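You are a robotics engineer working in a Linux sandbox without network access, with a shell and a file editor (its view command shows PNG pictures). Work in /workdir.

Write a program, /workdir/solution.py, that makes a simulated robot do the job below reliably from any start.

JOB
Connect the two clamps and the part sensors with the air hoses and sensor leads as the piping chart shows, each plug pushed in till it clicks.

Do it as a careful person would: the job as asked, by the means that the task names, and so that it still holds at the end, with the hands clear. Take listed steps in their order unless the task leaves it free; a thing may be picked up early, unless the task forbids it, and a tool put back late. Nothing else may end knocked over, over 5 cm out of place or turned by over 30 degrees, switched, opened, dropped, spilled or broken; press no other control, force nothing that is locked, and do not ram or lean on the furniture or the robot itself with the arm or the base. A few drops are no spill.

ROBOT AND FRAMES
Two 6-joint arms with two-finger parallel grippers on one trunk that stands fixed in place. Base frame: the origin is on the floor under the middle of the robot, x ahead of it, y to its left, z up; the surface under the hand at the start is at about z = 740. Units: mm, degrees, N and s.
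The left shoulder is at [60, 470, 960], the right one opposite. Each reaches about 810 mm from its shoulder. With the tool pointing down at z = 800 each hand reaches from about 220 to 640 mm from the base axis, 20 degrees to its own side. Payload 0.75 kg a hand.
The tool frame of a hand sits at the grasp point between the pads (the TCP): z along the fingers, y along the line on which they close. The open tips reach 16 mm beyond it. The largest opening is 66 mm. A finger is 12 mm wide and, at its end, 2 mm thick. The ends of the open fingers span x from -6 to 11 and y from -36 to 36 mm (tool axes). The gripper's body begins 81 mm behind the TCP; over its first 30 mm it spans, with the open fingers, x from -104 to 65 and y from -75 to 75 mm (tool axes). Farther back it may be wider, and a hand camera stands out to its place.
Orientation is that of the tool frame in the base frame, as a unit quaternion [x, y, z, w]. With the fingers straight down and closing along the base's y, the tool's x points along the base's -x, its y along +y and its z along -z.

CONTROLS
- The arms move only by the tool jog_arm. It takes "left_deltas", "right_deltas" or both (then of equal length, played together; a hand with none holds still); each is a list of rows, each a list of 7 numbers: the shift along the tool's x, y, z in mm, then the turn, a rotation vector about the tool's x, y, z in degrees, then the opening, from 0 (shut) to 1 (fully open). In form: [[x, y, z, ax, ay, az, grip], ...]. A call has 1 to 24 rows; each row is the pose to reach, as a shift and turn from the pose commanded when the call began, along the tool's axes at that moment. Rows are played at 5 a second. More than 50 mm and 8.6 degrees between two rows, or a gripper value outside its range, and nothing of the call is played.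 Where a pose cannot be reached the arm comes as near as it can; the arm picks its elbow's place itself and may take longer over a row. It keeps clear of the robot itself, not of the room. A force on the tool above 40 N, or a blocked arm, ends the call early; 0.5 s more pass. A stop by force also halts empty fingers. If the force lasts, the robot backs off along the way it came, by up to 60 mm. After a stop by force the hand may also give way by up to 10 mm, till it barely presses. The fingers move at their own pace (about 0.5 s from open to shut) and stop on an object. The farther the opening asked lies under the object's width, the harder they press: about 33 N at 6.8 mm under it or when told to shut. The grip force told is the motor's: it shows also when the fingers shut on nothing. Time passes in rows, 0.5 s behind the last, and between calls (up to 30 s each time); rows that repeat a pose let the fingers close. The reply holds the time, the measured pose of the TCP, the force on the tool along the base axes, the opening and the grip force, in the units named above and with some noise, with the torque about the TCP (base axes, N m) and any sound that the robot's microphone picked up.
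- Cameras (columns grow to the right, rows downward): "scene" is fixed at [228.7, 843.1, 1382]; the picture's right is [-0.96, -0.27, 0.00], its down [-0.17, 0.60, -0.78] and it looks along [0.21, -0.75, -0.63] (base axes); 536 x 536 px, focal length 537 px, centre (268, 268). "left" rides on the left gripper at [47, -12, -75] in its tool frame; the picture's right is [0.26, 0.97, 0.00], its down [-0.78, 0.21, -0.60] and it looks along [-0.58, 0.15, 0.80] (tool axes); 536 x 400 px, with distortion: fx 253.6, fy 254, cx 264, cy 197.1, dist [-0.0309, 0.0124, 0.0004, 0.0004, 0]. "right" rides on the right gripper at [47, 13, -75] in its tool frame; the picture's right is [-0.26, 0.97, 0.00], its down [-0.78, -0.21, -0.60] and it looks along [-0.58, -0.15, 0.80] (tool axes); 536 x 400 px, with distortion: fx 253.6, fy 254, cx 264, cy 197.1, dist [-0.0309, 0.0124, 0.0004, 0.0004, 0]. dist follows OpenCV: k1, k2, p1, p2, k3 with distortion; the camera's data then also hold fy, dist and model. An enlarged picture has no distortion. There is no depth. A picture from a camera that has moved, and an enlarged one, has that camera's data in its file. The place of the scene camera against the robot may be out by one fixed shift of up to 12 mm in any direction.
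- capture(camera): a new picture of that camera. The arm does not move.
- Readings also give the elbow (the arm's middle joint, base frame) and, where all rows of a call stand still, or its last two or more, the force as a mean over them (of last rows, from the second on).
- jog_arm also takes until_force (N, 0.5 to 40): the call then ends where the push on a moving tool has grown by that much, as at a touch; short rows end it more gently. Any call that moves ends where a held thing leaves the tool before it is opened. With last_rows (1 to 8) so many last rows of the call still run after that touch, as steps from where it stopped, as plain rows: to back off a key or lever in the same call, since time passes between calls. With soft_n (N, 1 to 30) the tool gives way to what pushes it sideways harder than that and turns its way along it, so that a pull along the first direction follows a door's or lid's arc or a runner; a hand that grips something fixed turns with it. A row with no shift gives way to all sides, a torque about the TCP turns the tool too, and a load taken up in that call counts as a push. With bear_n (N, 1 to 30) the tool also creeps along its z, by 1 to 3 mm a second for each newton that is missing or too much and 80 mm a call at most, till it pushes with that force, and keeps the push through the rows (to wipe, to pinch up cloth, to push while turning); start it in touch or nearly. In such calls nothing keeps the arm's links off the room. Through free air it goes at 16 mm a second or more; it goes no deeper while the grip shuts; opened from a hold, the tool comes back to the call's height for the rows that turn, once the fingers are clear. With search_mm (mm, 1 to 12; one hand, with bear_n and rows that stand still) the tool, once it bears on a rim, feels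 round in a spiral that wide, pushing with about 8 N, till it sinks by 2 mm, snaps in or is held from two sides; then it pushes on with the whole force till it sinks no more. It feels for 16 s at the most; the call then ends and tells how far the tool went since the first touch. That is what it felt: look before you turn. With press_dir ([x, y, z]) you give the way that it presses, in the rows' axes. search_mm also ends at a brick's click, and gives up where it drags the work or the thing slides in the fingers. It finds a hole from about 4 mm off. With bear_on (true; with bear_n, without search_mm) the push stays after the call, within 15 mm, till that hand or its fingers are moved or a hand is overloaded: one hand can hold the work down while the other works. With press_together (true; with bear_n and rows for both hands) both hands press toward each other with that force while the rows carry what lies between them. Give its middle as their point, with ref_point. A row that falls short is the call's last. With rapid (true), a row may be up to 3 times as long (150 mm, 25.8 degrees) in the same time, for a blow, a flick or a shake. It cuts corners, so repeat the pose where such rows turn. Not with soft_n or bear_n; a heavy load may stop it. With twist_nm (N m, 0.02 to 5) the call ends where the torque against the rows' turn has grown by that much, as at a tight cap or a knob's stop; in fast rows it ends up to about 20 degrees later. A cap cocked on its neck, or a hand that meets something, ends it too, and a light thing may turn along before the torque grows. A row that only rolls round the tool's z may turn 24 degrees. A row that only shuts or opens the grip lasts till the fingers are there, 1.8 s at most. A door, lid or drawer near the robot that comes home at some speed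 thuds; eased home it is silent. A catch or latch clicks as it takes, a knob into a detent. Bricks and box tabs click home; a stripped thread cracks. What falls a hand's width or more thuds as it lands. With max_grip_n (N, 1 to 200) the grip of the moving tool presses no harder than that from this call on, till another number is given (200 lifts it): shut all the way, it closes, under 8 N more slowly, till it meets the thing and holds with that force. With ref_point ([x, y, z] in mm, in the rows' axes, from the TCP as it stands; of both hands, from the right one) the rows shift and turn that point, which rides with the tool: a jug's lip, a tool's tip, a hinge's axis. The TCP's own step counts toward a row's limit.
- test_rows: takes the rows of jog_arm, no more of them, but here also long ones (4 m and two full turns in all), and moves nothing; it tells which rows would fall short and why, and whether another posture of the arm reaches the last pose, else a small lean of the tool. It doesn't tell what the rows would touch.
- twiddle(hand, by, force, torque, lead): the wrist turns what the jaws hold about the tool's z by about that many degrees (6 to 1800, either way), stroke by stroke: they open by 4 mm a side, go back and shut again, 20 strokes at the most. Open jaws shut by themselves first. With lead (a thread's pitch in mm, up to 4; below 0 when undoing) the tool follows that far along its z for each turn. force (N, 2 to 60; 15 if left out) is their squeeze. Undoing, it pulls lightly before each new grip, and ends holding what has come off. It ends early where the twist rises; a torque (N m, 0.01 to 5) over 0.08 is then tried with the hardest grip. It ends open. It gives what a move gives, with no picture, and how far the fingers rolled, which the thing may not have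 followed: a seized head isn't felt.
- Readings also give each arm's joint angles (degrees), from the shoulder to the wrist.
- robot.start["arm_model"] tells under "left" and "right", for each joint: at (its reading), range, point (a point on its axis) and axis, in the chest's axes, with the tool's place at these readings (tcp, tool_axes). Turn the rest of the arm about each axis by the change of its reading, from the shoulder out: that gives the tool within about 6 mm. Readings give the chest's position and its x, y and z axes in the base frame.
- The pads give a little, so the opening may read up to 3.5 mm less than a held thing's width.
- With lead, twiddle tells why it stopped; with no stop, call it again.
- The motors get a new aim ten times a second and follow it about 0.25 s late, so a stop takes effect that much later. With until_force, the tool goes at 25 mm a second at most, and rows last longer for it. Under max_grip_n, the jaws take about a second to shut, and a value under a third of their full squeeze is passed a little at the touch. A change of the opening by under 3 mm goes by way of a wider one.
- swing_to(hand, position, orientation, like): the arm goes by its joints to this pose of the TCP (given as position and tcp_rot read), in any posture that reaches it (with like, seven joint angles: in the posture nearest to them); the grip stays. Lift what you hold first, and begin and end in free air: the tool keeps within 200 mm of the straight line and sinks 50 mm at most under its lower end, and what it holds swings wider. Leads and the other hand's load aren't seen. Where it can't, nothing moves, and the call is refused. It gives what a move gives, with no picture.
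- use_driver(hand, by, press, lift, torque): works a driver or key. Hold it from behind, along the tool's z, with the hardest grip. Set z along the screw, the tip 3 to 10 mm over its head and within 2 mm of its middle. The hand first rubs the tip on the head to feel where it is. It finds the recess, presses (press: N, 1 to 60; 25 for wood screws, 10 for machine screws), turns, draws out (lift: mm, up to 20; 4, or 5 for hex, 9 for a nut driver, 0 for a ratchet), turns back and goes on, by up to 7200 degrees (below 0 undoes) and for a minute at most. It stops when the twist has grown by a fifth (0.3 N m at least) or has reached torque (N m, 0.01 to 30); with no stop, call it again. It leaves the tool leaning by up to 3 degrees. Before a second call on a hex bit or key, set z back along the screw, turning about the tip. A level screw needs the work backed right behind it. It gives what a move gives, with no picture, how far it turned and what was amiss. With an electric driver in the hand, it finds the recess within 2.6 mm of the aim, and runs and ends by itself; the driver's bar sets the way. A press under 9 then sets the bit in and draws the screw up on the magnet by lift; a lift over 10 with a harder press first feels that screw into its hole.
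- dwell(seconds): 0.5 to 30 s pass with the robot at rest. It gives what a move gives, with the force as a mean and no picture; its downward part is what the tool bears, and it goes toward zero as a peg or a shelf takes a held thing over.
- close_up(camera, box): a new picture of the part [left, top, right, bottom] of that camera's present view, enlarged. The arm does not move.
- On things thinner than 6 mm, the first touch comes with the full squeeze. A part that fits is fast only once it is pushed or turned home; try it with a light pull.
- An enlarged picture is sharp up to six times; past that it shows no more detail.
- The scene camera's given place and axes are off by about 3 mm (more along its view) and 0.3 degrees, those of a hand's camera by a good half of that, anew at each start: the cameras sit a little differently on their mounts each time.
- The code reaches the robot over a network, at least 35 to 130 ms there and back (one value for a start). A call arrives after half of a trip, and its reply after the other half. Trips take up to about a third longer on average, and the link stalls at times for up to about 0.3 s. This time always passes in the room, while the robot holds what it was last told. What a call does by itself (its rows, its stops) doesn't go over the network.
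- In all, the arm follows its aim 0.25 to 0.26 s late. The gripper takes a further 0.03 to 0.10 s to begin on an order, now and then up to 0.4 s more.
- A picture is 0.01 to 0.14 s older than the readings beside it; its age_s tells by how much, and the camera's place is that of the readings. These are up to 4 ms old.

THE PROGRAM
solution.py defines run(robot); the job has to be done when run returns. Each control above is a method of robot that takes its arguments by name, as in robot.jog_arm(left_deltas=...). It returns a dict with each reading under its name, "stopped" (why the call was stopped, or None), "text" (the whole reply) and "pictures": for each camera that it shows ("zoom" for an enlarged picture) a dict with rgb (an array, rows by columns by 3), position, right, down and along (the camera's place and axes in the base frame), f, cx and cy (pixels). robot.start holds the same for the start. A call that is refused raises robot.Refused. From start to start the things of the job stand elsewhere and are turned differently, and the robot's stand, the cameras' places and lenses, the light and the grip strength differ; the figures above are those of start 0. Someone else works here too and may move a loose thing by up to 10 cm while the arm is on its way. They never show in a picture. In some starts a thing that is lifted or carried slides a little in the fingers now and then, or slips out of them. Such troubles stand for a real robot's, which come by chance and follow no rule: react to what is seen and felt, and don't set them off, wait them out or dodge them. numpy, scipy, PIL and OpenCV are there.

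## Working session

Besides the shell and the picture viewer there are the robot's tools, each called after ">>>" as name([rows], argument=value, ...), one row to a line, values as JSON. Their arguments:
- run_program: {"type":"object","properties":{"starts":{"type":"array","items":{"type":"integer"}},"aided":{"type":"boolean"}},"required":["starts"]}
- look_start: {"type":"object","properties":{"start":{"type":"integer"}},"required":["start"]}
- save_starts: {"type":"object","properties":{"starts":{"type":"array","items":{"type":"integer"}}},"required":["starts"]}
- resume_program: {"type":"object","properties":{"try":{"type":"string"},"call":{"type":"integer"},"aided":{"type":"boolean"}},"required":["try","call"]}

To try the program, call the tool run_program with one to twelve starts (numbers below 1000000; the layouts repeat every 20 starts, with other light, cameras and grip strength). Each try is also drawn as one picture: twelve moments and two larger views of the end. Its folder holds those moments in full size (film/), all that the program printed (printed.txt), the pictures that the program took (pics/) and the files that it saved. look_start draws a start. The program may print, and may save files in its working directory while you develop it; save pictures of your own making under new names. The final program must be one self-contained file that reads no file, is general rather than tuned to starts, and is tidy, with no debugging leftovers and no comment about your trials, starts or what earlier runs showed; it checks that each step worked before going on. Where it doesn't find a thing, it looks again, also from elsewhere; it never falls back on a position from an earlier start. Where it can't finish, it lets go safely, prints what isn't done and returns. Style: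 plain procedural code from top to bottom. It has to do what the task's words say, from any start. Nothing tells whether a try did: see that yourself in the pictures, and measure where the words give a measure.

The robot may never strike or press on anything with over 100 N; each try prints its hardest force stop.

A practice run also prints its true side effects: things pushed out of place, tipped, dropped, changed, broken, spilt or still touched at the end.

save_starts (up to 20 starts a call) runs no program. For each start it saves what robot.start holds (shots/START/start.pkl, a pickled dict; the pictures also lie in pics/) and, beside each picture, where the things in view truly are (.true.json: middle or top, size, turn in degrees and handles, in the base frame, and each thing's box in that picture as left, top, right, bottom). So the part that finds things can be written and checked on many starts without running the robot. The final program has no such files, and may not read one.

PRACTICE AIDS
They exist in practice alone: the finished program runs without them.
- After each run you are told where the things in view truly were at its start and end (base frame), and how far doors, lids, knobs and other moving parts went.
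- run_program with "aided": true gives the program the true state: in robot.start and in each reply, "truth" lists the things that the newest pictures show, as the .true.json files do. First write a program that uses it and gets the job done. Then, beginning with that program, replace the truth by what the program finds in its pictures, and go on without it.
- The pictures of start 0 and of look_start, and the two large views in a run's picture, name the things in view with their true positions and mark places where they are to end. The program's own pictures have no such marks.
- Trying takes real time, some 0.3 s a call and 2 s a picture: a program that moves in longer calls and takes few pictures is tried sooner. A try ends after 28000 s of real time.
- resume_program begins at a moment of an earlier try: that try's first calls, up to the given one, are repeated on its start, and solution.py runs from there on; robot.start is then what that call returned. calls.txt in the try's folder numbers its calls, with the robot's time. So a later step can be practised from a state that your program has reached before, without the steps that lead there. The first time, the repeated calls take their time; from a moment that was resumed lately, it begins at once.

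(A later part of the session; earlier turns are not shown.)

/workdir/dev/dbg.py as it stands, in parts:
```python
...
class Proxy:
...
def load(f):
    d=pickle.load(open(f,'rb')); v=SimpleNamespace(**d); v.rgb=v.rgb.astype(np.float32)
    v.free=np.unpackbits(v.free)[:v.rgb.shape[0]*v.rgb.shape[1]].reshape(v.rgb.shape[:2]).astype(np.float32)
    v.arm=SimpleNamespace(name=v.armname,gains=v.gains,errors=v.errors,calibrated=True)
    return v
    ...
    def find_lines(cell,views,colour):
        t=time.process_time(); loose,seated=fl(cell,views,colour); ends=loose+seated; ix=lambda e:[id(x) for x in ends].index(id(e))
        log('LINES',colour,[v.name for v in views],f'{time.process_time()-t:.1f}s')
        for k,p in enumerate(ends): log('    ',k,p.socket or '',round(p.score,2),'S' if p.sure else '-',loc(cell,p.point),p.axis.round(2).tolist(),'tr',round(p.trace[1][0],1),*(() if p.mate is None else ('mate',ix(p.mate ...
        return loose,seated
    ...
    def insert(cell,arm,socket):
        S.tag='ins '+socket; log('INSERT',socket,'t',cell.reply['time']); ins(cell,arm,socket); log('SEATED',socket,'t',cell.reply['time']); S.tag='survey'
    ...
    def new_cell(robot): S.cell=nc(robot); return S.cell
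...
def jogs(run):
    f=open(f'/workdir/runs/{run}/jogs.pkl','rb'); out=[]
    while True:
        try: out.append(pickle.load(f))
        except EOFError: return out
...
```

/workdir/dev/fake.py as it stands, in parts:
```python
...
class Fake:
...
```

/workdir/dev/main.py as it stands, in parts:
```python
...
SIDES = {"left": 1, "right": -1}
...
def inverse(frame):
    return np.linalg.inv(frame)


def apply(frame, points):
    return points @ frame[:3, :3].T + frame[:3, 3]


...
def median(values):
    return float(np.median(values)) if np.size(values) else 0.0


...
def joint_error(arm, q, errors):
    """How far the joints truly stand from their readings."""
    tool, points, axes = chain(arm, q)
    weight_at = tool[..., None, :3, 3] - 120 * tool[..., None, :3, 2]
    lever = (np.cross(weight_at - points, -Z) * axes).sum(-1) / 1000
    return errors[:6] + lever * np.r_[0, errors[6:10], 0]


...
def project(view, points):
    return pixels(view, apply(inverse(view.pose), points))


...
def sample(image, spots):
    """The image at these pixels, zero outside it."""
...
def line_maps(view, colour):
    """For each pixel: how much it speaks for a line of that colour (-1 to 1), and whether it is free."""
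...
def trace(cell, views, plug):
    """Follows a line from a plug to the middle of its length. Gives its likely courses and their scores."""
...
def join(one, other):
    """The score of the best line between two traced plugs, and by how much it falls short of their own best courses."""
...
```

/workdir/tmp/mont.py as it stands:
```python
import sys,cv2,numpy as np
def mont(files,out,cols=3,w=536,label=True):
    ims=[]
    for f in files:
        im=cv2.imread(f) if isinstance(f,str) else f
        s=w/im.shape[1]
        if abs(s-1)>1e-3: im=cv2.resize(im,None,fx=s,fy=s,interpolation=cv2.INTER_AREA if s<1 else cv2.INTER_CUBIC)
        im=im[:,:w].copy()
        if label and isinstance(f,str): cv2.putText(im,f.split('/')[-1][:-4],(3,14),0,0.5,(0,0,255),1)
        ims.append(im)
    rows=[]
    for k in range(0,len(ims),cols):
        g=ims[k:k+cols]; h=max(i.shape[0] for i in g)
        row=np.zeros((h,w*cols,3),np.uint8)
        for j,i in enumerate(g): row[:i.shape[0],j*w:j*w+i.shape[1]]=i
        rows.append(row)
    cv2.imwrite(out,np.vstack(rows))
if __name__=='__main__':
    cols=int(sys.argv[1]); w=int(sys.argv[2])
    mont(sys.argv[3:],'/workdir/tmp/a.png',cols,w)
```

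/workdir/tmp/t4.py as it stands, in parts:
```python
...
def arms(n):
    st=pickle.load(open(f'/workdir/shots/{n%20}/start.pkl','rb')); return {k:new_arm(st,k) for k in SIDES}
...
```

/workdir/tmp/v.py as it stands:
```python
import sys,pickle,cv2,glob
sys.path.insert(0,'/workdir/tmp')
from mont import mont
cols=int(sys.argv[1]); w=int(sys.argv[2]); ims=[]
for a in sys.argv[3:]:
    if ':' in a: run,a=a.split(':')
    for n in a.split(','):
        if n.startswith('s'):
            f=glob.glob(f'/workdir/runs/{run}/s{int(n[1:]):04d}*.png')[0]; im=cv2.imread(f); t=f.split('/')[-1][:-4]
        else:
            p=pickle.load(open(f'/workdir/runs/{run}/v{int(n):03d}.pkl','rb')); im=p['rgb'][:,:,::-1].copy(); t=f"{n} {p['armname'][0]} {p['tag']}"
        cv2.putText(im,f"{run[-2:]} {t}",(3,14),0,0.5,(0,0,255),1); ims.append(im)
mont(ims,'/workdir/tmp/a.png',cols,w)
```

View /workdir/tmp/a.png

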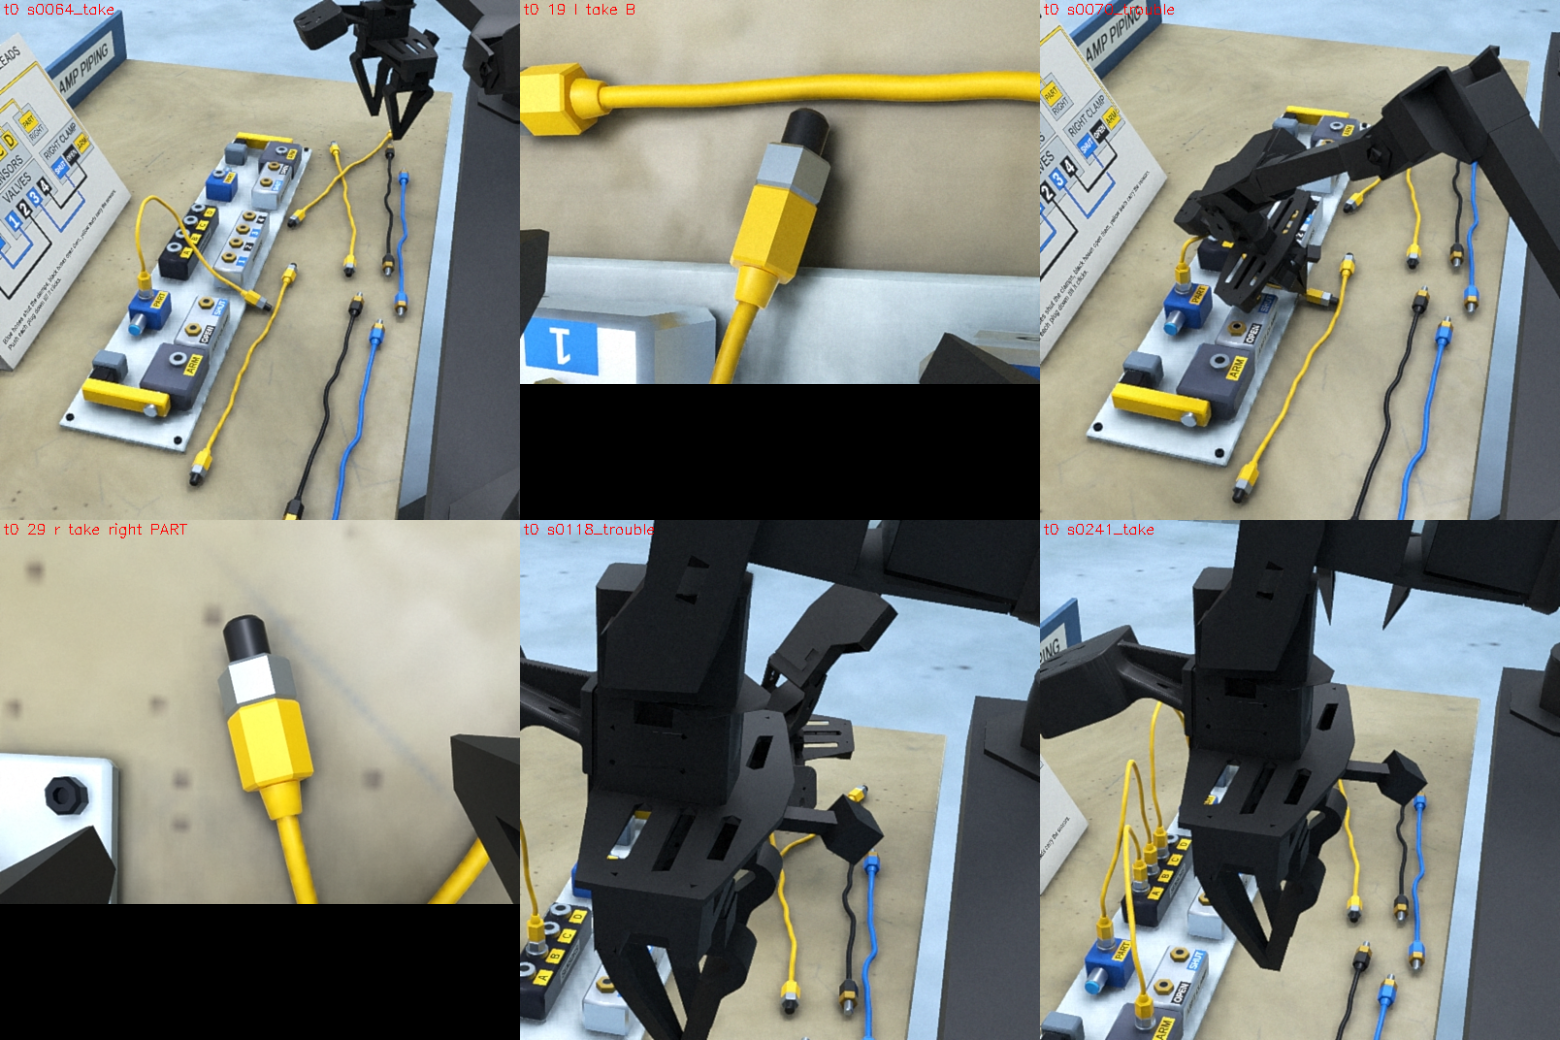

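```bash
cd /workdir; grep -A9 "LINES" runs/021_start7/log.txt | grep -v "drive\|sight\|swing" | cut -c1-140 | sed -n 1,75p; python3 tmp/t8.py 3 021_start7:21,22,23,24,25,26 >/dev/null; cp tmp/a.png tmp/b.png;  python3 tmp/v.py 3 520 021_start7:s87 021_start2:s193,s149
```

```text
[c31 v12 66s] LINES yellow [11, 12] 1.0s
[c31 v12 66s]      0  0.69 - [-110, 459, 9] [0.04, 1.0, -0.07] tr 11.2
[c31 v12 66s]      1  0.61 S [-164, 415, 8] [0.07, 1.0, -0.02] tr 6.8
[c35 v14 78s] LINES yellow [11, 12, 13, 14] 4.2s
[c35 v14 78s]      0  0.75 - [-93, -7, 11] [0.2, 0.91, -0.36] tr 11.4 mate 4 [25.3  0.1]
[c35 v14 78s]      1  0.69 - [-110, 459, 9] [0.04, 1.0, -0.07] tr 11.3 mate 5 [22.2  0.1]
[c35 v14 78s]      2  0.62 - [-176, -22, 13] [0.1, 0.63, -0.77] tr 8.3 mate 6 [19.4  2.6]
[c35 v14 78s]      3  0.61 S [-164, 415, 8] [0.08, 1.0, -0.02] tr 8.3
[c35 v14 78s]      4  0.6 - [-84, -388, 12] [0.01, -1.0, 0.04] tr 14.0 mate 0 [25.3  0.1]
[c35 v14 78s]      5  0.58 S [-87, 75, 10] [0.09, -0.99, 0.09] tr 11.1 mate 1 [22.2  0.1]
[c35 v14 78s]      6  0.48 - [-170, -402, 10] [0.04, -1.0, -0.01] tr 13.6 mate 2 [19.4  2.6]
[c35 v14 78s]      7  0.25 - [-51, -349, 9] [-0.91, -0.1, -0.39] tr 7.4
--
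[c39 v15 100s] LINES yellow [11, 12, 13, 14, 15] 5.9s
[c39 v15 100s]      0  0.74 - [-94, -7, 10] [0.19, 0.9, -0.4] tr 11.2 mate 3 [25.   0.1]
[c39 v15 100s]      1  0.69 - [-110, 459, 9] [0.04, 1.0, -0.07] tr 10.1 mate 4 [21.5  0.1]
[c39 v15 100s]      2  0.67 S [-176, -19, 8] [0.05, 1.0, -0.02] tr 13.6 mate 7 [27.4  0.1]
[c39 v15 100s]      3  0.6 - [-84, -388, 12] [0.01, -1.0, 0.04] tr 13.9 mate 0 [25.   0.1]
[c39 v15 100s]      4  0.57 S [-87, 75, 9] [0.1, -0.99, 0.02] tr 11.4 mate 1 [21.5  0.1]
[c39 v15 100s]      5  0.54 S [-165, 30, 10] [0.02, -1.0, 0.02] tr 10.6 mate 6 [18.6  0.2]
[c39 v15 100s]      6  0.52 S [-165, 415, 9] [0.07, 1.0, -0.0] tr 8.2 mate 5 [18.6  0.2]
[c39 v15 100s]      7  0.48 - [-170, -402, 10] [0.02, -1.0, -0.01] tr 13.8 mate 2 [27.4  0.1]
--
[c42 v16 116s] LINES yellow [11, 12, 13, 14, 15, 16] 6.8s
[c42 v16 116s]      0  0.74 - [-94, -7, 10] [0.19, 0.9, -0.4] tr 11.2 mate 3 [25.   0.1]
[c42 v16 116s]      1  0.68 S [-111, 460, 11] [-0.0, 1.0, 0.06] tr 10.4 mate 4 [21.7  0.1]
[c42 v16 116s]      2  0.67 S [-176, -19, 8] [0.05, 1.0, -0.02] tr 13.6 mate 7 [27.4  0.1]
[c42 v16 116s]      3  0.6 - [-84, -388, 12] [0.01, -1.0, 0.04] tr 13.9 mate 0 [25.   0.1]
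[c42 v16 116s]      4  0.57 S [-87, 75, 9] [0.1, -0.99, 0.02] tr 11.4 mate 1 [21.7  0.1]
[c42 v16 116s]      5  0.54 S [-165, 30, 10] [0.02, -1.0, 0.02] tr 10.6 mate 6 [19.9  0.1]
[c42 v16 116s]      6  0.48 S [-166, 414, 9] [0.04, 1.0, 0.0] tr 9.4 mate 5 [19.9  0.1]
[c42 v16 116s]      7  0.48 - [-170, -402, 10] [0.02, -1.0, -0.01] tr 13.8 mate 2 [27.4  0.1]
[c42 v16 117s] TAKE left PART [-111, 460, 11] [-0.0, 1.0, 0.06] cost 1.8 left 56.0 [0.0, -0.06, 1.0] t 105.7
--
[c68 v22 178s] LINES yellow [21, 22] 2.1s
[c68 v22 178s]      0  0.82 - [-176, -19, 9] [0.03, 1.0, -0.01] tr 8.9
[c68 v22 178s]      1  0.78 S [-164, 30, 8] [0.03, -1.0, -0.09] tr 13.5
[c68 v22 178s]      2  0.77 S [-96, -6, 9] [0.01, 1.0, -0.04] tr 13.7
[c68 v22 178s]      3  0.77 S [-147, 75, 10] [-1.0, -0.06, 0.01] tr 3.8
[c68 v22 178s]      4  0.26 - [32, 58, 53] [0.92, -0.36, -0.17] tr 1.9
[c68 v22 178s]      5 left PART 1.0 - [40, 162, 52] [-0.0, -0.0, -1.0] tr 10.0
[c70 v23 185s] LINES yellow [21, 22, 23] 3.1s
[c70 v23 185s]      0  0.83 S [-95, -6, 7] [-0.01, 1.0, -0.02] tr 13.4
[c70 v23 185s]      1  0.82 - [-176, -19, 9] [0.04, 1.0, -0.02] tr 10.7
[c70 v23 185s]      2  0.82 S [-164, 30, 8] [0.0, -1.0, -0.02] tr 13.5
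[c70 v23 185s]      3  0.81 S [-146, 77, 9] [-1.0, -0.01, 0.0] tr 3.4
[c70 v23 185s]      4 left PART 1.0 - [40, 162, 52] [-0.0, -0.0, -1.0] tr 9.2
--
[c75 v25 204s] LINES yellow [21, 22, 23, 24, 25] 5.3s
[c75 v25 204s]      0  0.83 S [-95, -6, 8] [-0.01, 1.0, -0.01] tr 13.4
[c75 v25 204s]      1  0.82 - [-176, -19, 9] [0.04, 1.0, -0.02] tr 10.8
[c75 v25 204s]      2  0.82 S [-165, 30, 8] [-0.01, -1.0, -0.02] tr 10.9 mate 4 [21.5  0. ]
[c75 v25 204s]      3  0.77 S [-147, 77, 8] [-1.0, -0.01, -0.0] tr 5.7
[c75 v25 204s]      4  0.71 S [-164, 413, 10] [0.04, 1.0, 0.03] tr 10.6 mate 2 [21.5  0. ]
[c75 v25 204s]      5 left PART 1.0 - [40, 162, 52] [-0.0, -0.0, -1.0] tr 7.9
--
[c80 v27 229s] LINES yellow [21, 22, 23, 24, 25, 26, 27] 12.2s
[c80 v27 229s]      0  0.83 S [-96, -6, 8] [-0.01, 1.0, -0.0] tr 11.1
[c80 v27 229s]      1  0.82 - [-177, -19, 9] [0.04, 1.0, -0.02] tr 12.1
[c80 v27 229s]      2  0.82 S [-165, 30, 8] [0.01, -1.0, -0.02] tr 11.2 mate 4 [22.5  0. ]
[c80 v27 229s]      3  0.77 S [-147, 77, 9] [-1.0, -0.02, -0.01] tr 4.2
[c80 v27 229s]      4  0.71 S [-164, 413, 10] [0.04, 1.0, 0.03] tr 11.3 mate 2 [22.5  0. ]
[c80 v27 229s]      5  0.42 - [58, -347, 15] [0.86, -0.51, 0.06] tr 7.3
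[c80 v27 229s]      6  0.4 - [-33, -300, 79] [-1.0, 0.05, 0.06] tr 7.2
[c80 v27 229s]      7  0.31 - [320, -118, 8] [-0.99, 0.16, 0.02] tr -6.4
[c80 v27 229s]      8  0.28 - [-75, -247, 9] [0.09, 0.95, -0.31] tr 5.4
--
[c86 v29 264s] LINES yellow [21, 22, 23, 24, 25, 26, 27, 28, 29] 16.3s
[c86 v29 264s]      0  0.8 S [-177, -19, 9] [0.03, 1.0, 0.0] tr 13.0
[c86 v29 264s]      1  0.78 S [-165, 30, 8] [0.0, -1.0, -0.0] tr 11.7 mate 3 [23.3  0. ]
[c86 v29 264s]      2  0.77 S [-95, -6, 9] [-0.01, 1.0, 0.02] tr 11.6
[c86 v29 264s]      3  0.74 S [-166, 414, 10] [0.03, 1.0, 0.01] tr 11.6 mate 1 [23.3  0. ]
[c86 v29 264s]      4  0.74 S [-148, 77, 9] [-1.0, -0.02, 0.0] tr 5.2
[c86 v29 264s]      5  0.42 - [58, -346, 15] [0.86, -0.51, 0.06] tr 7.3
[c86 v29 264s]      6  0.4 - [-33, -299, 79] [-1.0, 0.05, 0.06] tr 7.2
```

View /workdir/tmp/b.png

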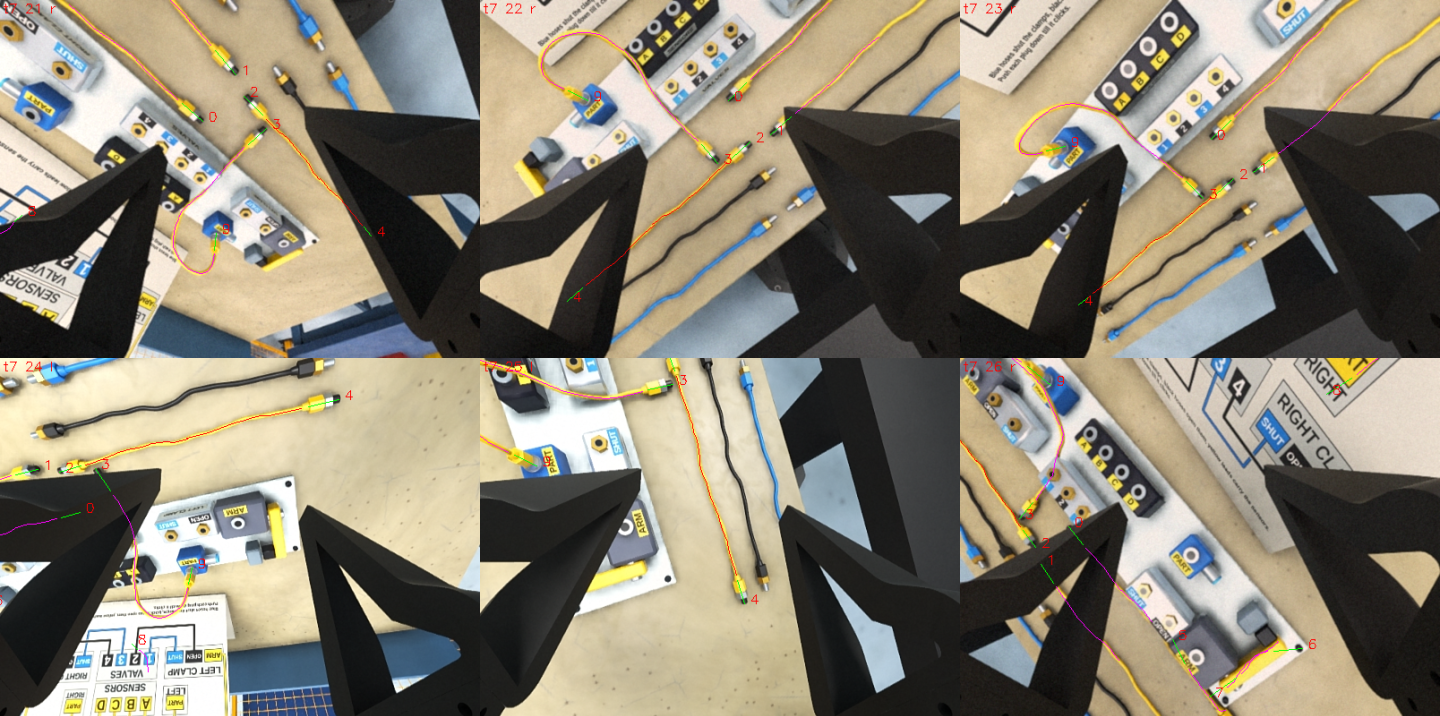

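View /workdir/tmp/a.png

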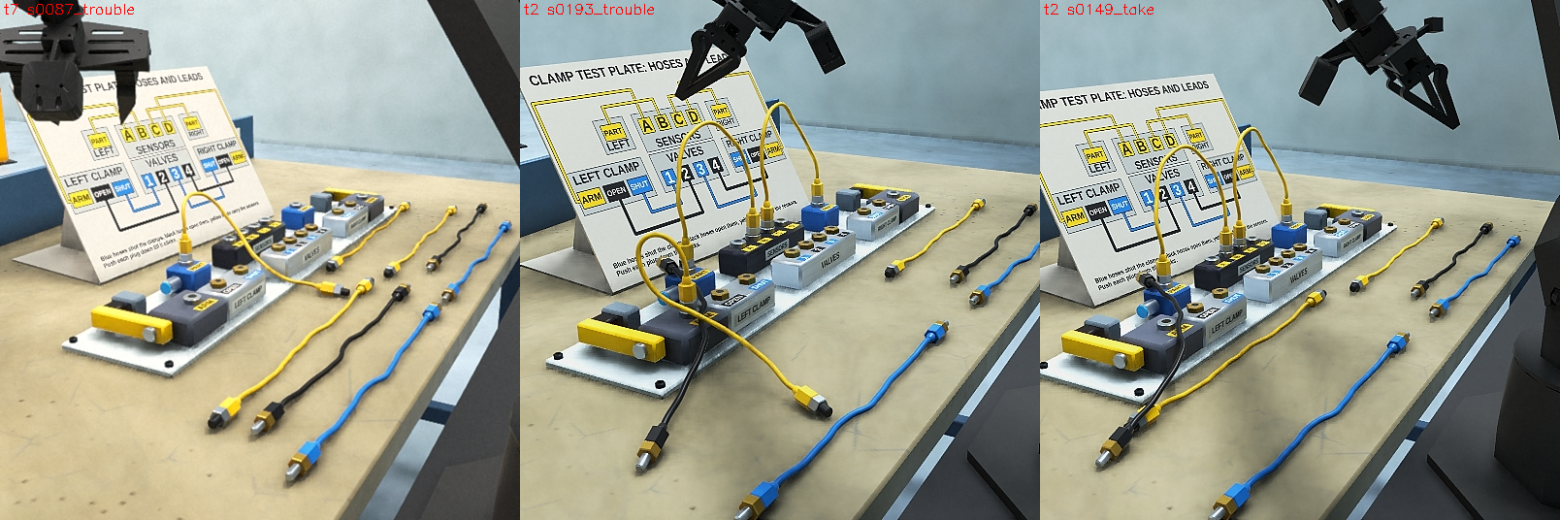

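```bash
cd /workdir; cat > tmp/t11.py <<'E'
import sys,glob; sys.path.insert(0,'/workdir/dev'); sys.path.insert(0,'/workdir/tmp')
from dbg import *
from mont import mont
r,ns,c=sys.argv[1].split(':'); views=[load(f'runs/{r}/v{int(n):03d}.pkl') for n in ns.split(',')]
v=views[-1]; P=v.plate; cell=SimpleNamespace(plate=P,place=np.r_[P[:3,3],0],seated=list(v.seated))
loose,seated=find_lines(cell,views,c); ends=loose+seated
maps=[line_maps(v,c) for v in views]
for k in map(int,sys.argv[2].split(',')):
    p=ends[k]; co=p.trace[0][0]; print(k,p.socket,apply(inverse(P),p.point),p.trace[1][0],join(p,ends[-1]))
    print(apply(inverse(P),co).round().astype(int).T)
    for v,m in zip(views,maps): print(sample(m,project(v,co))[:,0].round(1))
ims=[]
for v,m in zip(views,maps):
    ims.append(v.rgb[:,:,::-1].astype(np.uint8))
for v,m in zip(views,maps):
    ims.append(cv2.cvtColor((127+127*m[...,0].clip(-1,1)).astype(np.uint8),cv2.COLOR_GRAY2BGR))
mont(ims,'tmp/a.png',len(views),536)
E
python3 tmp/t11.py 021_start7:21,22,23:yellow 3,4; grep -A7 "LINES" runs/021_start2/log.txt | grep -v "drive\|sight\|swing" | cut -c1-140 | sed -n '/c175/,/c185/p'
```

```text
3 None [-146.5   77.3    8.7] 3.409499319291115 (np.float64(12.442552911792989), np.float64(0.16533813837886413))
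[[-110 -100  -90  -80  -70  -60  -51  -41  -31  -22  -12   -3    5   13   20   27]
 [  78   78   79   79   79   81   82   82   81   80   79   76   73   70   70   71]
 [   9   11   14   17   20   23   28   32   35   39   43   48   53   60   68   76]]
[ 1.   0.9  0.9  0.8  0.5 -0.8 -1.  -1.  -1.  -0.5  0.1  0.2  0.6  0.8  0.6  0.8]
[ 1.   0.7  0.8  0.3  0.2  0.2 -0.  -0.2 -0.3  0.4  0.4  0.7  1.   1.   1.   1. ]
[ 1.   0.9  1.   1.   0.5 -1.  -1.  -1.  -1.   0.2  0.7  0.7  0.8  0.9  0.8  0.4]
4 left PART [ 40. 162.  52.] 9.198391730880738 (np.float64(10.396783461763), np.float64(7.999999999998476))
[[ 40  40  41  43  43  44  45  45  46  47  47  46  43  38  31  23]
 [162 162 161 157 150 141 131 121 111 102  94  88  81  76  73  71]
 [ 88  98 109 119 126 131 135 134 131 126 119 111 103  95  88  81]]
[0.9 0.8 0.8 0.7 0.8 0.9 0.7 0.7 0.7 0.2 0.3 0.5 1.  0.9 0.9 0.9]
[1.  0.9 0.9 0.9 1.  0.9 0.8 0.4 0.8 0.9 0.9 1.  1.  0.9 0.8 0.9]
[1.  0.9 0.9 0.8 1.  0.9 0.9 0.9 0.8 0.9 1.  1.  1.  0.8 0.8 0.9]
```

View /workdir/tmp/a.png

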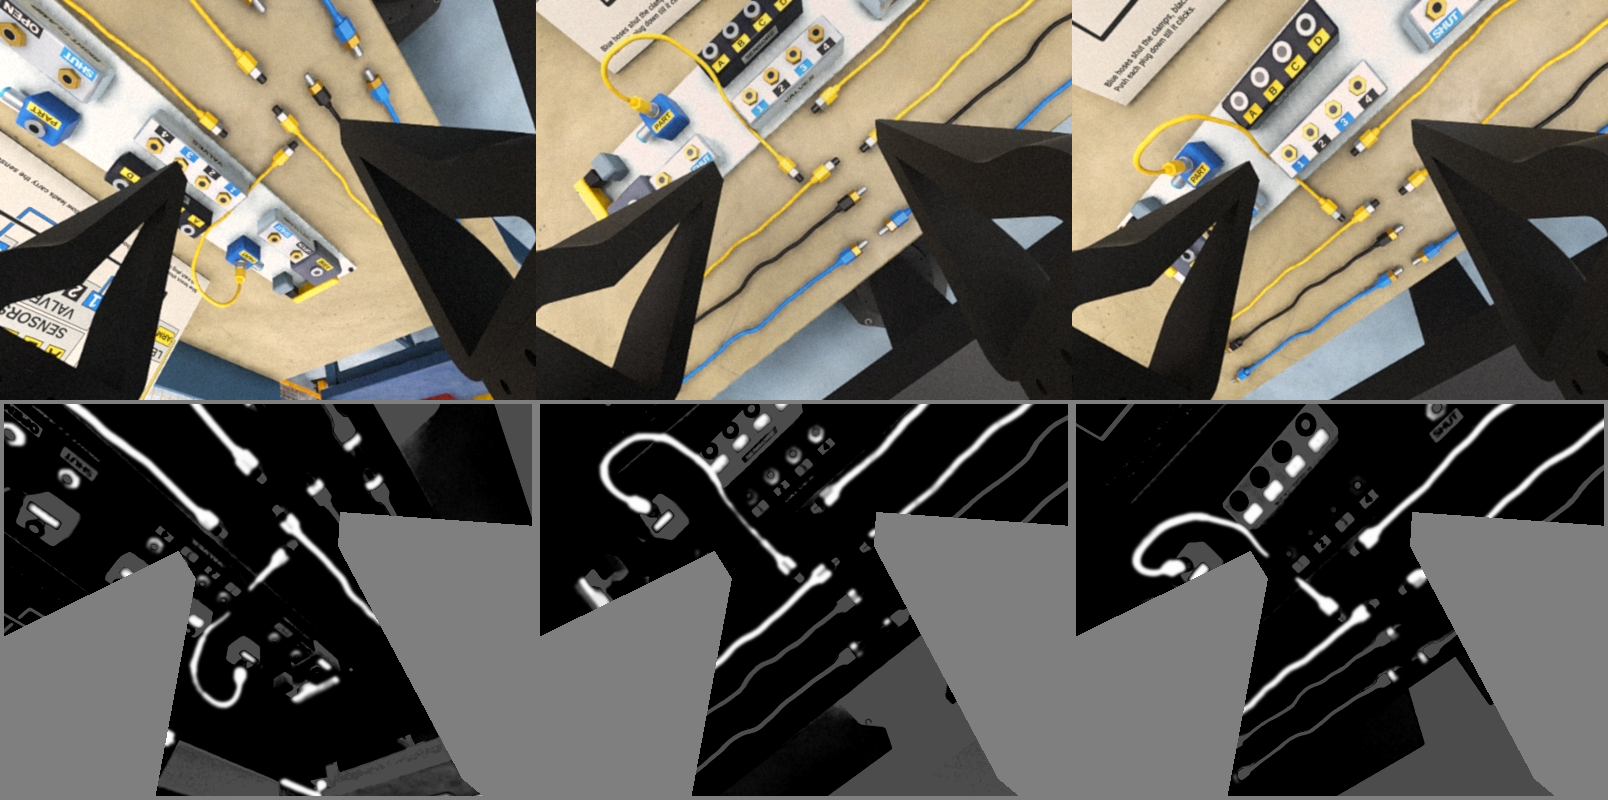

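```bash
cd /workdir; grep -A9 "LINES" runs/021_start2/log.txt | grep -v "drive\|sight\|swing" | cut -c1-140 | grep "^.c1[4-9]" | head -60; python3 tmp/t11.py 021_start2:44,45,46:yellow 0,1
```

```text
[c144 v37 308s] LINES yellow [36, 37] 0.3s
[c148 v39 317s] LINES yellow [36, 37, 38, 39] 1.7s
[c148 v39 317s]      0  0.75 S [-105, 15, 8] [0.04, -1.0, -0.02] tr 13.8
[c148 v39 317s]      1  0.28 - [-50, 343, 10] [-0.92, 0.23, -0.3] tr 5.7
[c148 v39 317s] TAKE left ARM [-105, 15, 8] [0.04, -1.0, -0.02] cost 1.9 left 56.0 [-0.1, -0.03, 0.99] t 256.0
[c151 v40 323s]   near (array([-2.6, -0.2,  1. ]), 4) 0.2s
[c151 v40 323s]   room 23.0
[c178 v45 392s] LINES yellow [44, 45] 1.0s
[c178 v45 392s]      0 left ARM 1.0 - [-40, 265, 52] [-0.0, -0.0, -1.0] tr 11.4
[c180 v46 398s] LINES yellow [44, 45, 46] 1.9s
[c180 v46 398s]      0 left ARM 1.0 - [-40, 265, 52] [-0.0, -0.0, -1.0] tr 7.5
[c184 v48 410s] LINES yellow [44, 45, 46, 47, 48] 4.0s
[c184 v48 410s]      0 left ARM 1.0 - [-40, 265, 52] [-0.0, -0.0, -1.0] tr 2.9
[c188 v50 428s] LINES yellow [44, 45, 46, 47, 48, 49, 50] 6.9s
[c188 v50 428s]      0  0.73 S [-220, 316, 9] [-0.95, 0.31, -0.02] tr 11.8
[c188 v50 428s]      1 left ARM 1.0 - [-40, 265, 52] [-0.0, -0.0, -1.0] tr 0.5
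[c192 v52 450s] LINES yellow [44, 45, 46, 47, 48, 49, 50, 51, 52] 11.9s
[c192 v52 450s]      0  0.73 S [-221, 316, 9] [-0.95, 0.31, -0.02] tr 11.8
[c192 v52 450s]      1  0.56 - [-132, -35, 11] [0.01, 1.0, 0.02] tr 8.9
[c192 v52 450s]      2 left ARM 1.0 - [-40, 265, 52] [-0.0, -0.0, -1.0] tr -0.5
[c192 v52 450s] TROUBLE Trouble('no plug for it shows within reach')
[c197 v54 463s] LINES yellow [53, 54] 1.1s
[c197 v54 463s]      0 left ARM 1.0 - [-40, 265, 52] [-0.0, -0.0, -1.0] tr 11.7
[c199 v55 468s] LINES yellow [53, 54, 55] 1.7s
[c199 v55 468s]      0  0.66 - [-223, 313, 9] [-0.96, 0.26, -0.07] tr 11.6
[c199 v55 468s]      1 left ARM 1.0 - [-40, 265, 52] [-0.0, -0.0, -1.0] tr 7.3
0 left ARM [-40. 265.  52.] 7.465248688697816 (np.float64(7.960105318351415), np.float64(6.970392059044217))
[[-40 -39 -39 -38 -38 -38 -38 -38 -38 -39 -43 -46 -50 -54 -59 -64]
 [265 266 267 268 270 274 278 283 288 293 300 306 312 320 328 336]
 [ 88  98 109 119 130 140 149 158 167 176 184 192 199 205 210 215]]
[1.  0.9 0.8 0.  0.  0.  0.  0.  0.  0.  0.  0.  0.  0.  0.  0. ]
[ 0.9  0.8  0.6  0.4  0.1 -1.   0.3  0.9  0.9  0.1  0.3  0.6  0.6  0.7  0.7  0.7]
[ 1.   1.   0.9  0.9  0.8  0.8  0.9  0.9  0.9  0.9  0.9  0.9  0.6 -1.  -0.4  0.9]Traceback (most recent call last):
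  File "/workdir/tmp/t11.py", line 9, in <module>
    p=ends[k]; co=p.trace[0][0]; print(k,p.socket,apply(inverse(P),p.point),p.trace[1][0],join(p,ends[-1]))
      ~~~~^^^
IndexError: list index out of range
```

View /workdir/tmp/a.png

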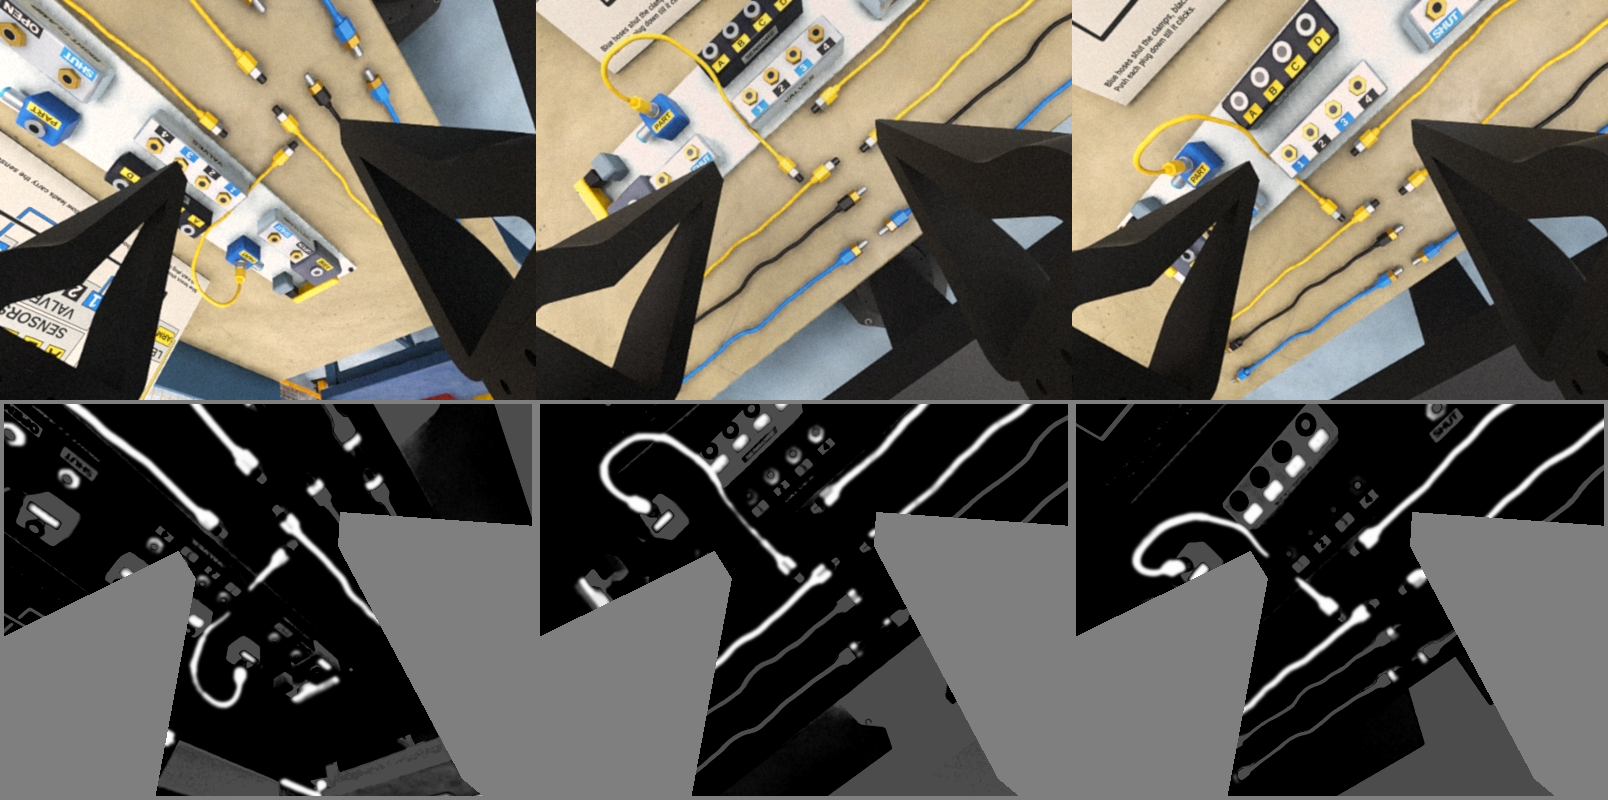

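```bash
cd /workdir; python3 tmp/t8.py 4 021_start2:44,45,46,47,48,49,50
```

```text
021_start2:44,45,46,47,48,49,50 [54, 334, 318, 184, 67, 68, 264] ['left PART', 'B', 'right PART', 'C', 'left ARM']
    0  0.73 [-220, 316, 9] [-0.95, 0.31, -0.02] tr 11.8
    1 left ARM 1.0 [-40, 265, 52] [-0.0, -0.0, -1.0] tr 0.5
```

View /workdir/tmp/a.png

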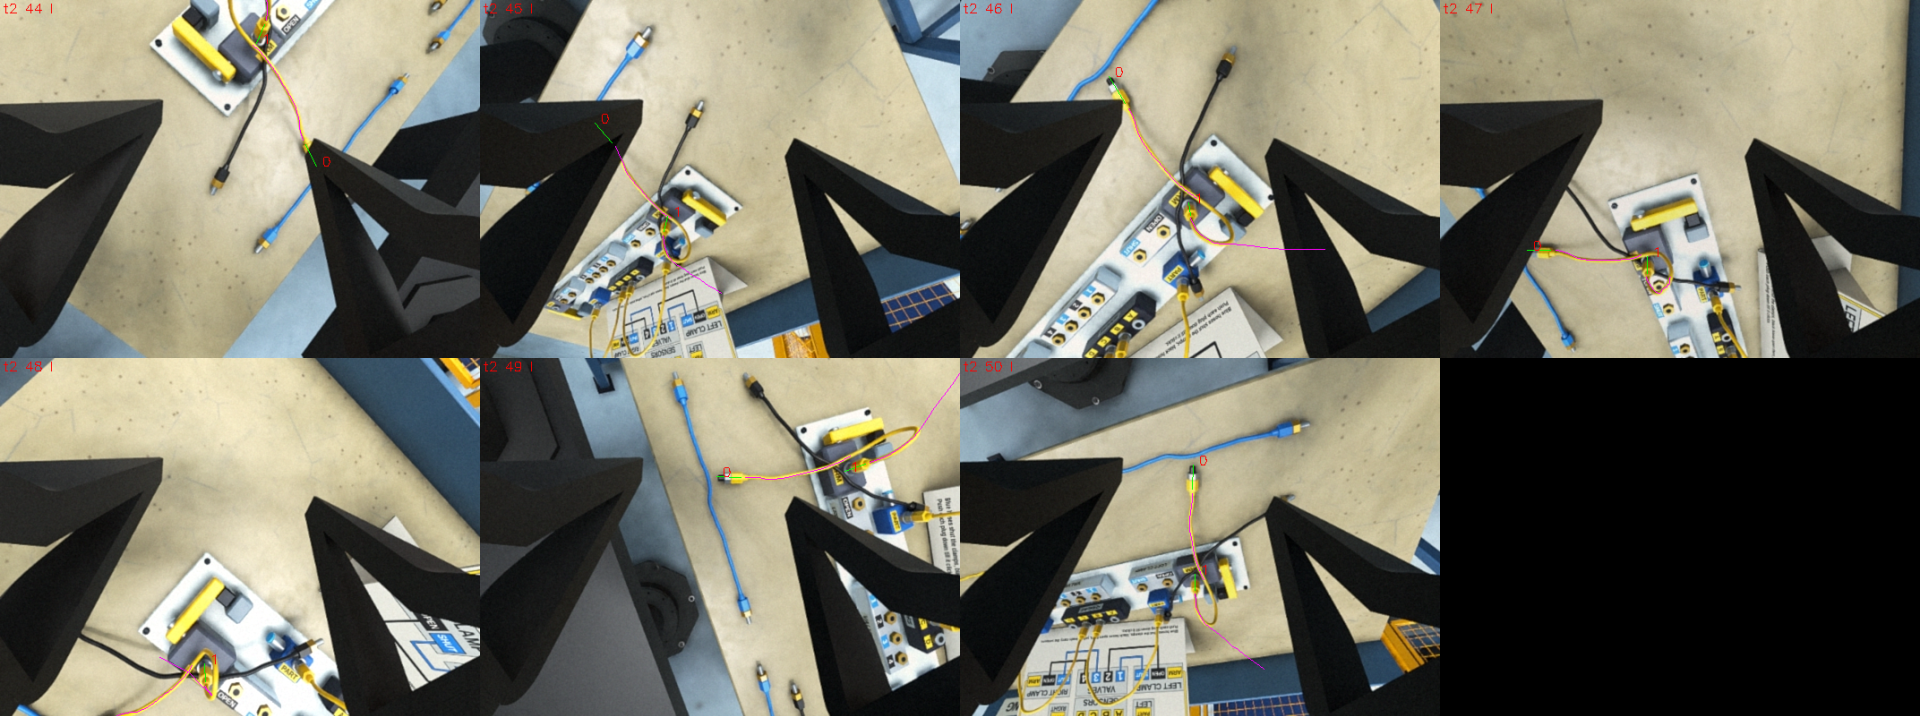

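```bash
cd /workdir; ls runs/021_start9/*.png runs/021_start12/*.png runs/021_start1/*.png | xargs -n1 basename | tr '\n' ' '; python3 tmp/v.py 3 600 021_start9:s132,s194,s221 021_start12:s184,s248 021_start1:s250
```

```text
film.png s0041_take.png s0071_take.png s0099_take.png s0130_take.png s0158_take.png s0190_take.png s0218_take.png s0250_take.png film.png s0032_take.png s0062_take.png s0093_take.png s0127_take.png s0154_take.png s0184_take.png s0219_take.png s0248_take.png film.png s0039_take.png s0066_take.png s0099_take.png s0132_take.png s0164_take.png s0194_take.png s0221_take.png 
```

View /workdir/tmp/a.png

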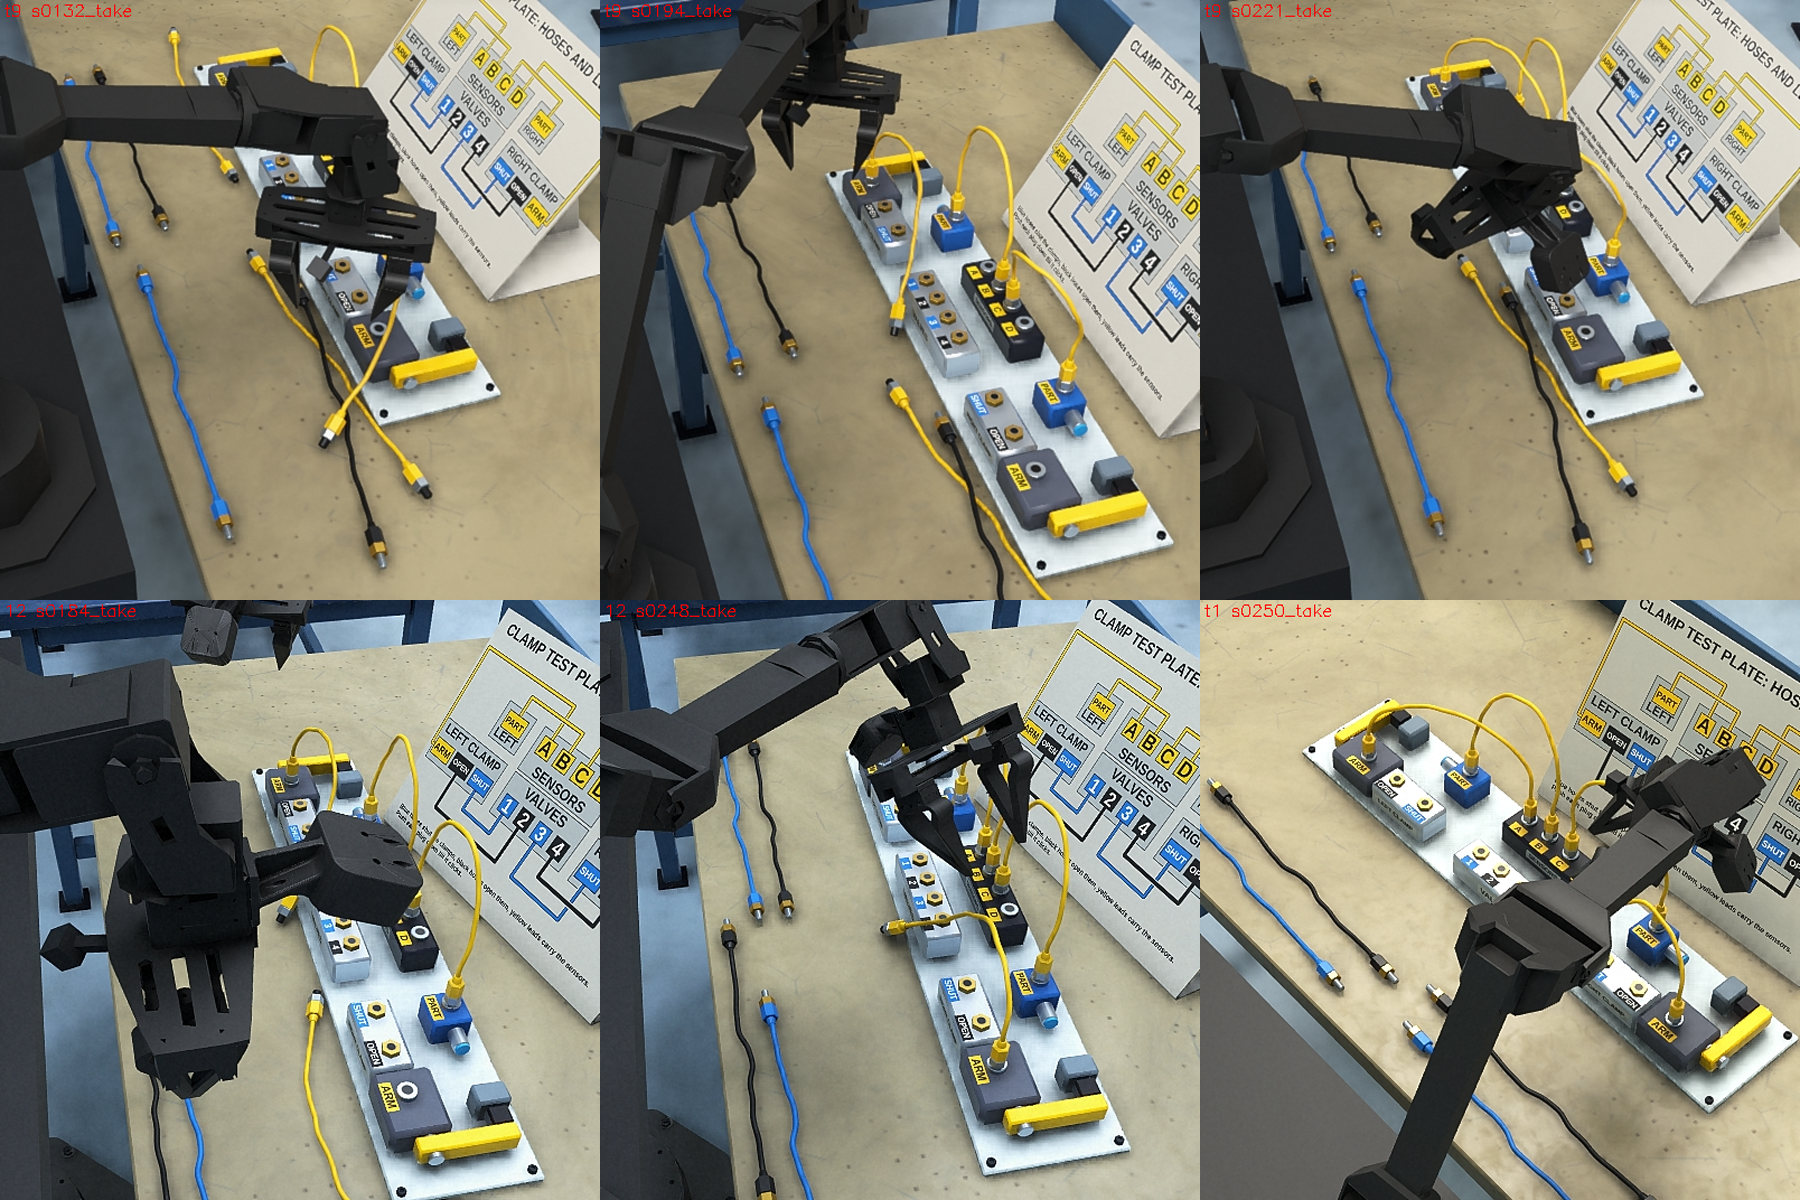

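```bash
cd /workdir; cat > tmp/t12.py <<'E'
import sys,glob; sys.path.insert(0,'/workdir/dev')
from dbg import *
import fake
np.set_printoptions(precision=2)
cell=M.new_cell(fake.Fake(0))
for s in (0,1,2,7,9,12):
    J=jogs(f'021_start{s}')
    for name in SIDES:
        arm=cell.arms[name]; rows=[j for j in J if j[1]==name and j[3] is not None]; out=[]
        q=np.array([r[2] for r in rows]); o=np.array([r[3] for r in rows]); tag=np.array([r[7] for r in rows])
        lever=joint_error(arm,q,np.r_[np.zeros(6),1,1,1,1,np.zeros(6)])
        dq=np.diff(q,axis=0,prepend=q[:1]); lag=np.degrees(o-q); side=np.sign(dq)
        ok0=np.array([not t.startswith('ins') and t!='recover' for t in tag])
        for j in range(6):
            ok=ok0&(np.abs(dq[:,j])>0.02)&(np.abs(dq).max(1)<0.7)&(np.abs(lag[:,j])<3)
            L=lever[ok,j]; A=np.c_[np.ones(ok.sum()),side[ok,j],L,side[ok,j]*np.abs(L)]
            if j in(0,5): A=A[:,:2]
            w=np.ones(len(A))
            for _ in range(5):
                c=np.linalg.lstsq(A*w[:,None],lag[ok,j]*w,rcond=None)[0]; r=lag[ok,j]-A@c; w=1/np.sqrt(1+(r/0.2)**2)
            out.append(f'{c} {np.median(np.abs(r)):.2f}')
        print(s,name[0],' | '.join(out[:4]))
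print(lever.min(0),lever.max(0))
E
python3 tmp/t12.py
```

```text
0 l [0.06 0.27] 0.11 | [ 0.04  0.13 -2.75  1.42] 0.08 | [ 0.35 -0.18 -2.77  2.52] 0.13 | [  0.04   0.25  -3.58 -10.38] 0.22
0 r [-0.07  0.4 ] 0.08 | [ 0.27  0.45 -3.2   0.48] 0.06 | [-0.14  0.24 -0.86  1.15] 0.06 | [-0.05 -0.24 -8.88  6.67] 0.19
1 l [0.01 0.31] 0.06 | [ 0.57  0.04 -3.79  1.4 ] 0.07 | [-0.88  1.32  1.47 -3.2 ] 0.14 | [ -0.39   0.08 -19.65  -0.86] 0.13
1 r [-0.01  0.24] 0.14 | [ 0.36  0.12 -3.41  1.37] 0.10 | [-0.21  0.15 -0.69  1.38] 0.08 | [-0.08  0.38 -6.79 -6.59] 0.16
2 l [-0.01  0.24] 0.09 | [-0.03 -0.38 -2.33  2.5 ] 0.12 | [-0.15  0.61 -1.07 -0.6 ] 0.15 | [-0.04  0.02 -6.8   2.18] 0.13
2 r [-0.08  0.31] 0.05 | [-3.37  3.78  5.17 -6.97] 0.10 | [ -62.64   61.82  212.02 -208.66] 0.01 | [ -0.24   0.28 -10.35  -9.11] 0.00
7 l [0.01 0.39] 0.04 | [ 0.39 -0.07 -2.84  1.61] 0.11 | [-0.31  1.64 -1.85 -4.43] 0.19 | [ 0.04  0.22 -8.21 -1.83] 0.11
7 r [-0.02  0.34] 0.07 | [ 1.3  -0.95 -4.91  3.14] 0.02 | [  8.3    7.48 -26.51 -20.24] 0.06 | [ 0.07  0.15 -4.42  1.23] 0.07
9 l [0.04 0.25] 0.10 | [ 0.14  0.28 -2.88  1.01] 0.08 | [-0.75 -0.27  1.29  2.87] 0.11 | [ -0.2   -0.21 -12.63   7.59] 0.15
9 r [-0.02  0.23] 0.10 | [ 0.39  0.24 -3.47  0.98] 0.12 | [-0.09  0.55 -1.57 -0.16] 0.15 | [-0.19  0.24 -3.93 -4.13] 0.34
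12 l [0.02 0.22] 0.04 | [ 0.04  0.13 -2.87  1.24] 0.06 | [ 0.04  0.17 -1.64  1.38] 0.08 | [ -0.37   0.26 -25.14  -4.36] 0.16
12 r [0.02 0.27] 0.07 | [ 0.08  0.05 -2.64  1.6 ] 0.08 | [ 0.14  0.35 -2.56  0.39] 0.15 | [-0.11  0.17 -3.27  2.59] 0.11
[ 0.    0.24  0.13 -0.04 -0.04  0.  ] [0.   0.6  0.34 0.05 0.07 0.  ]
```

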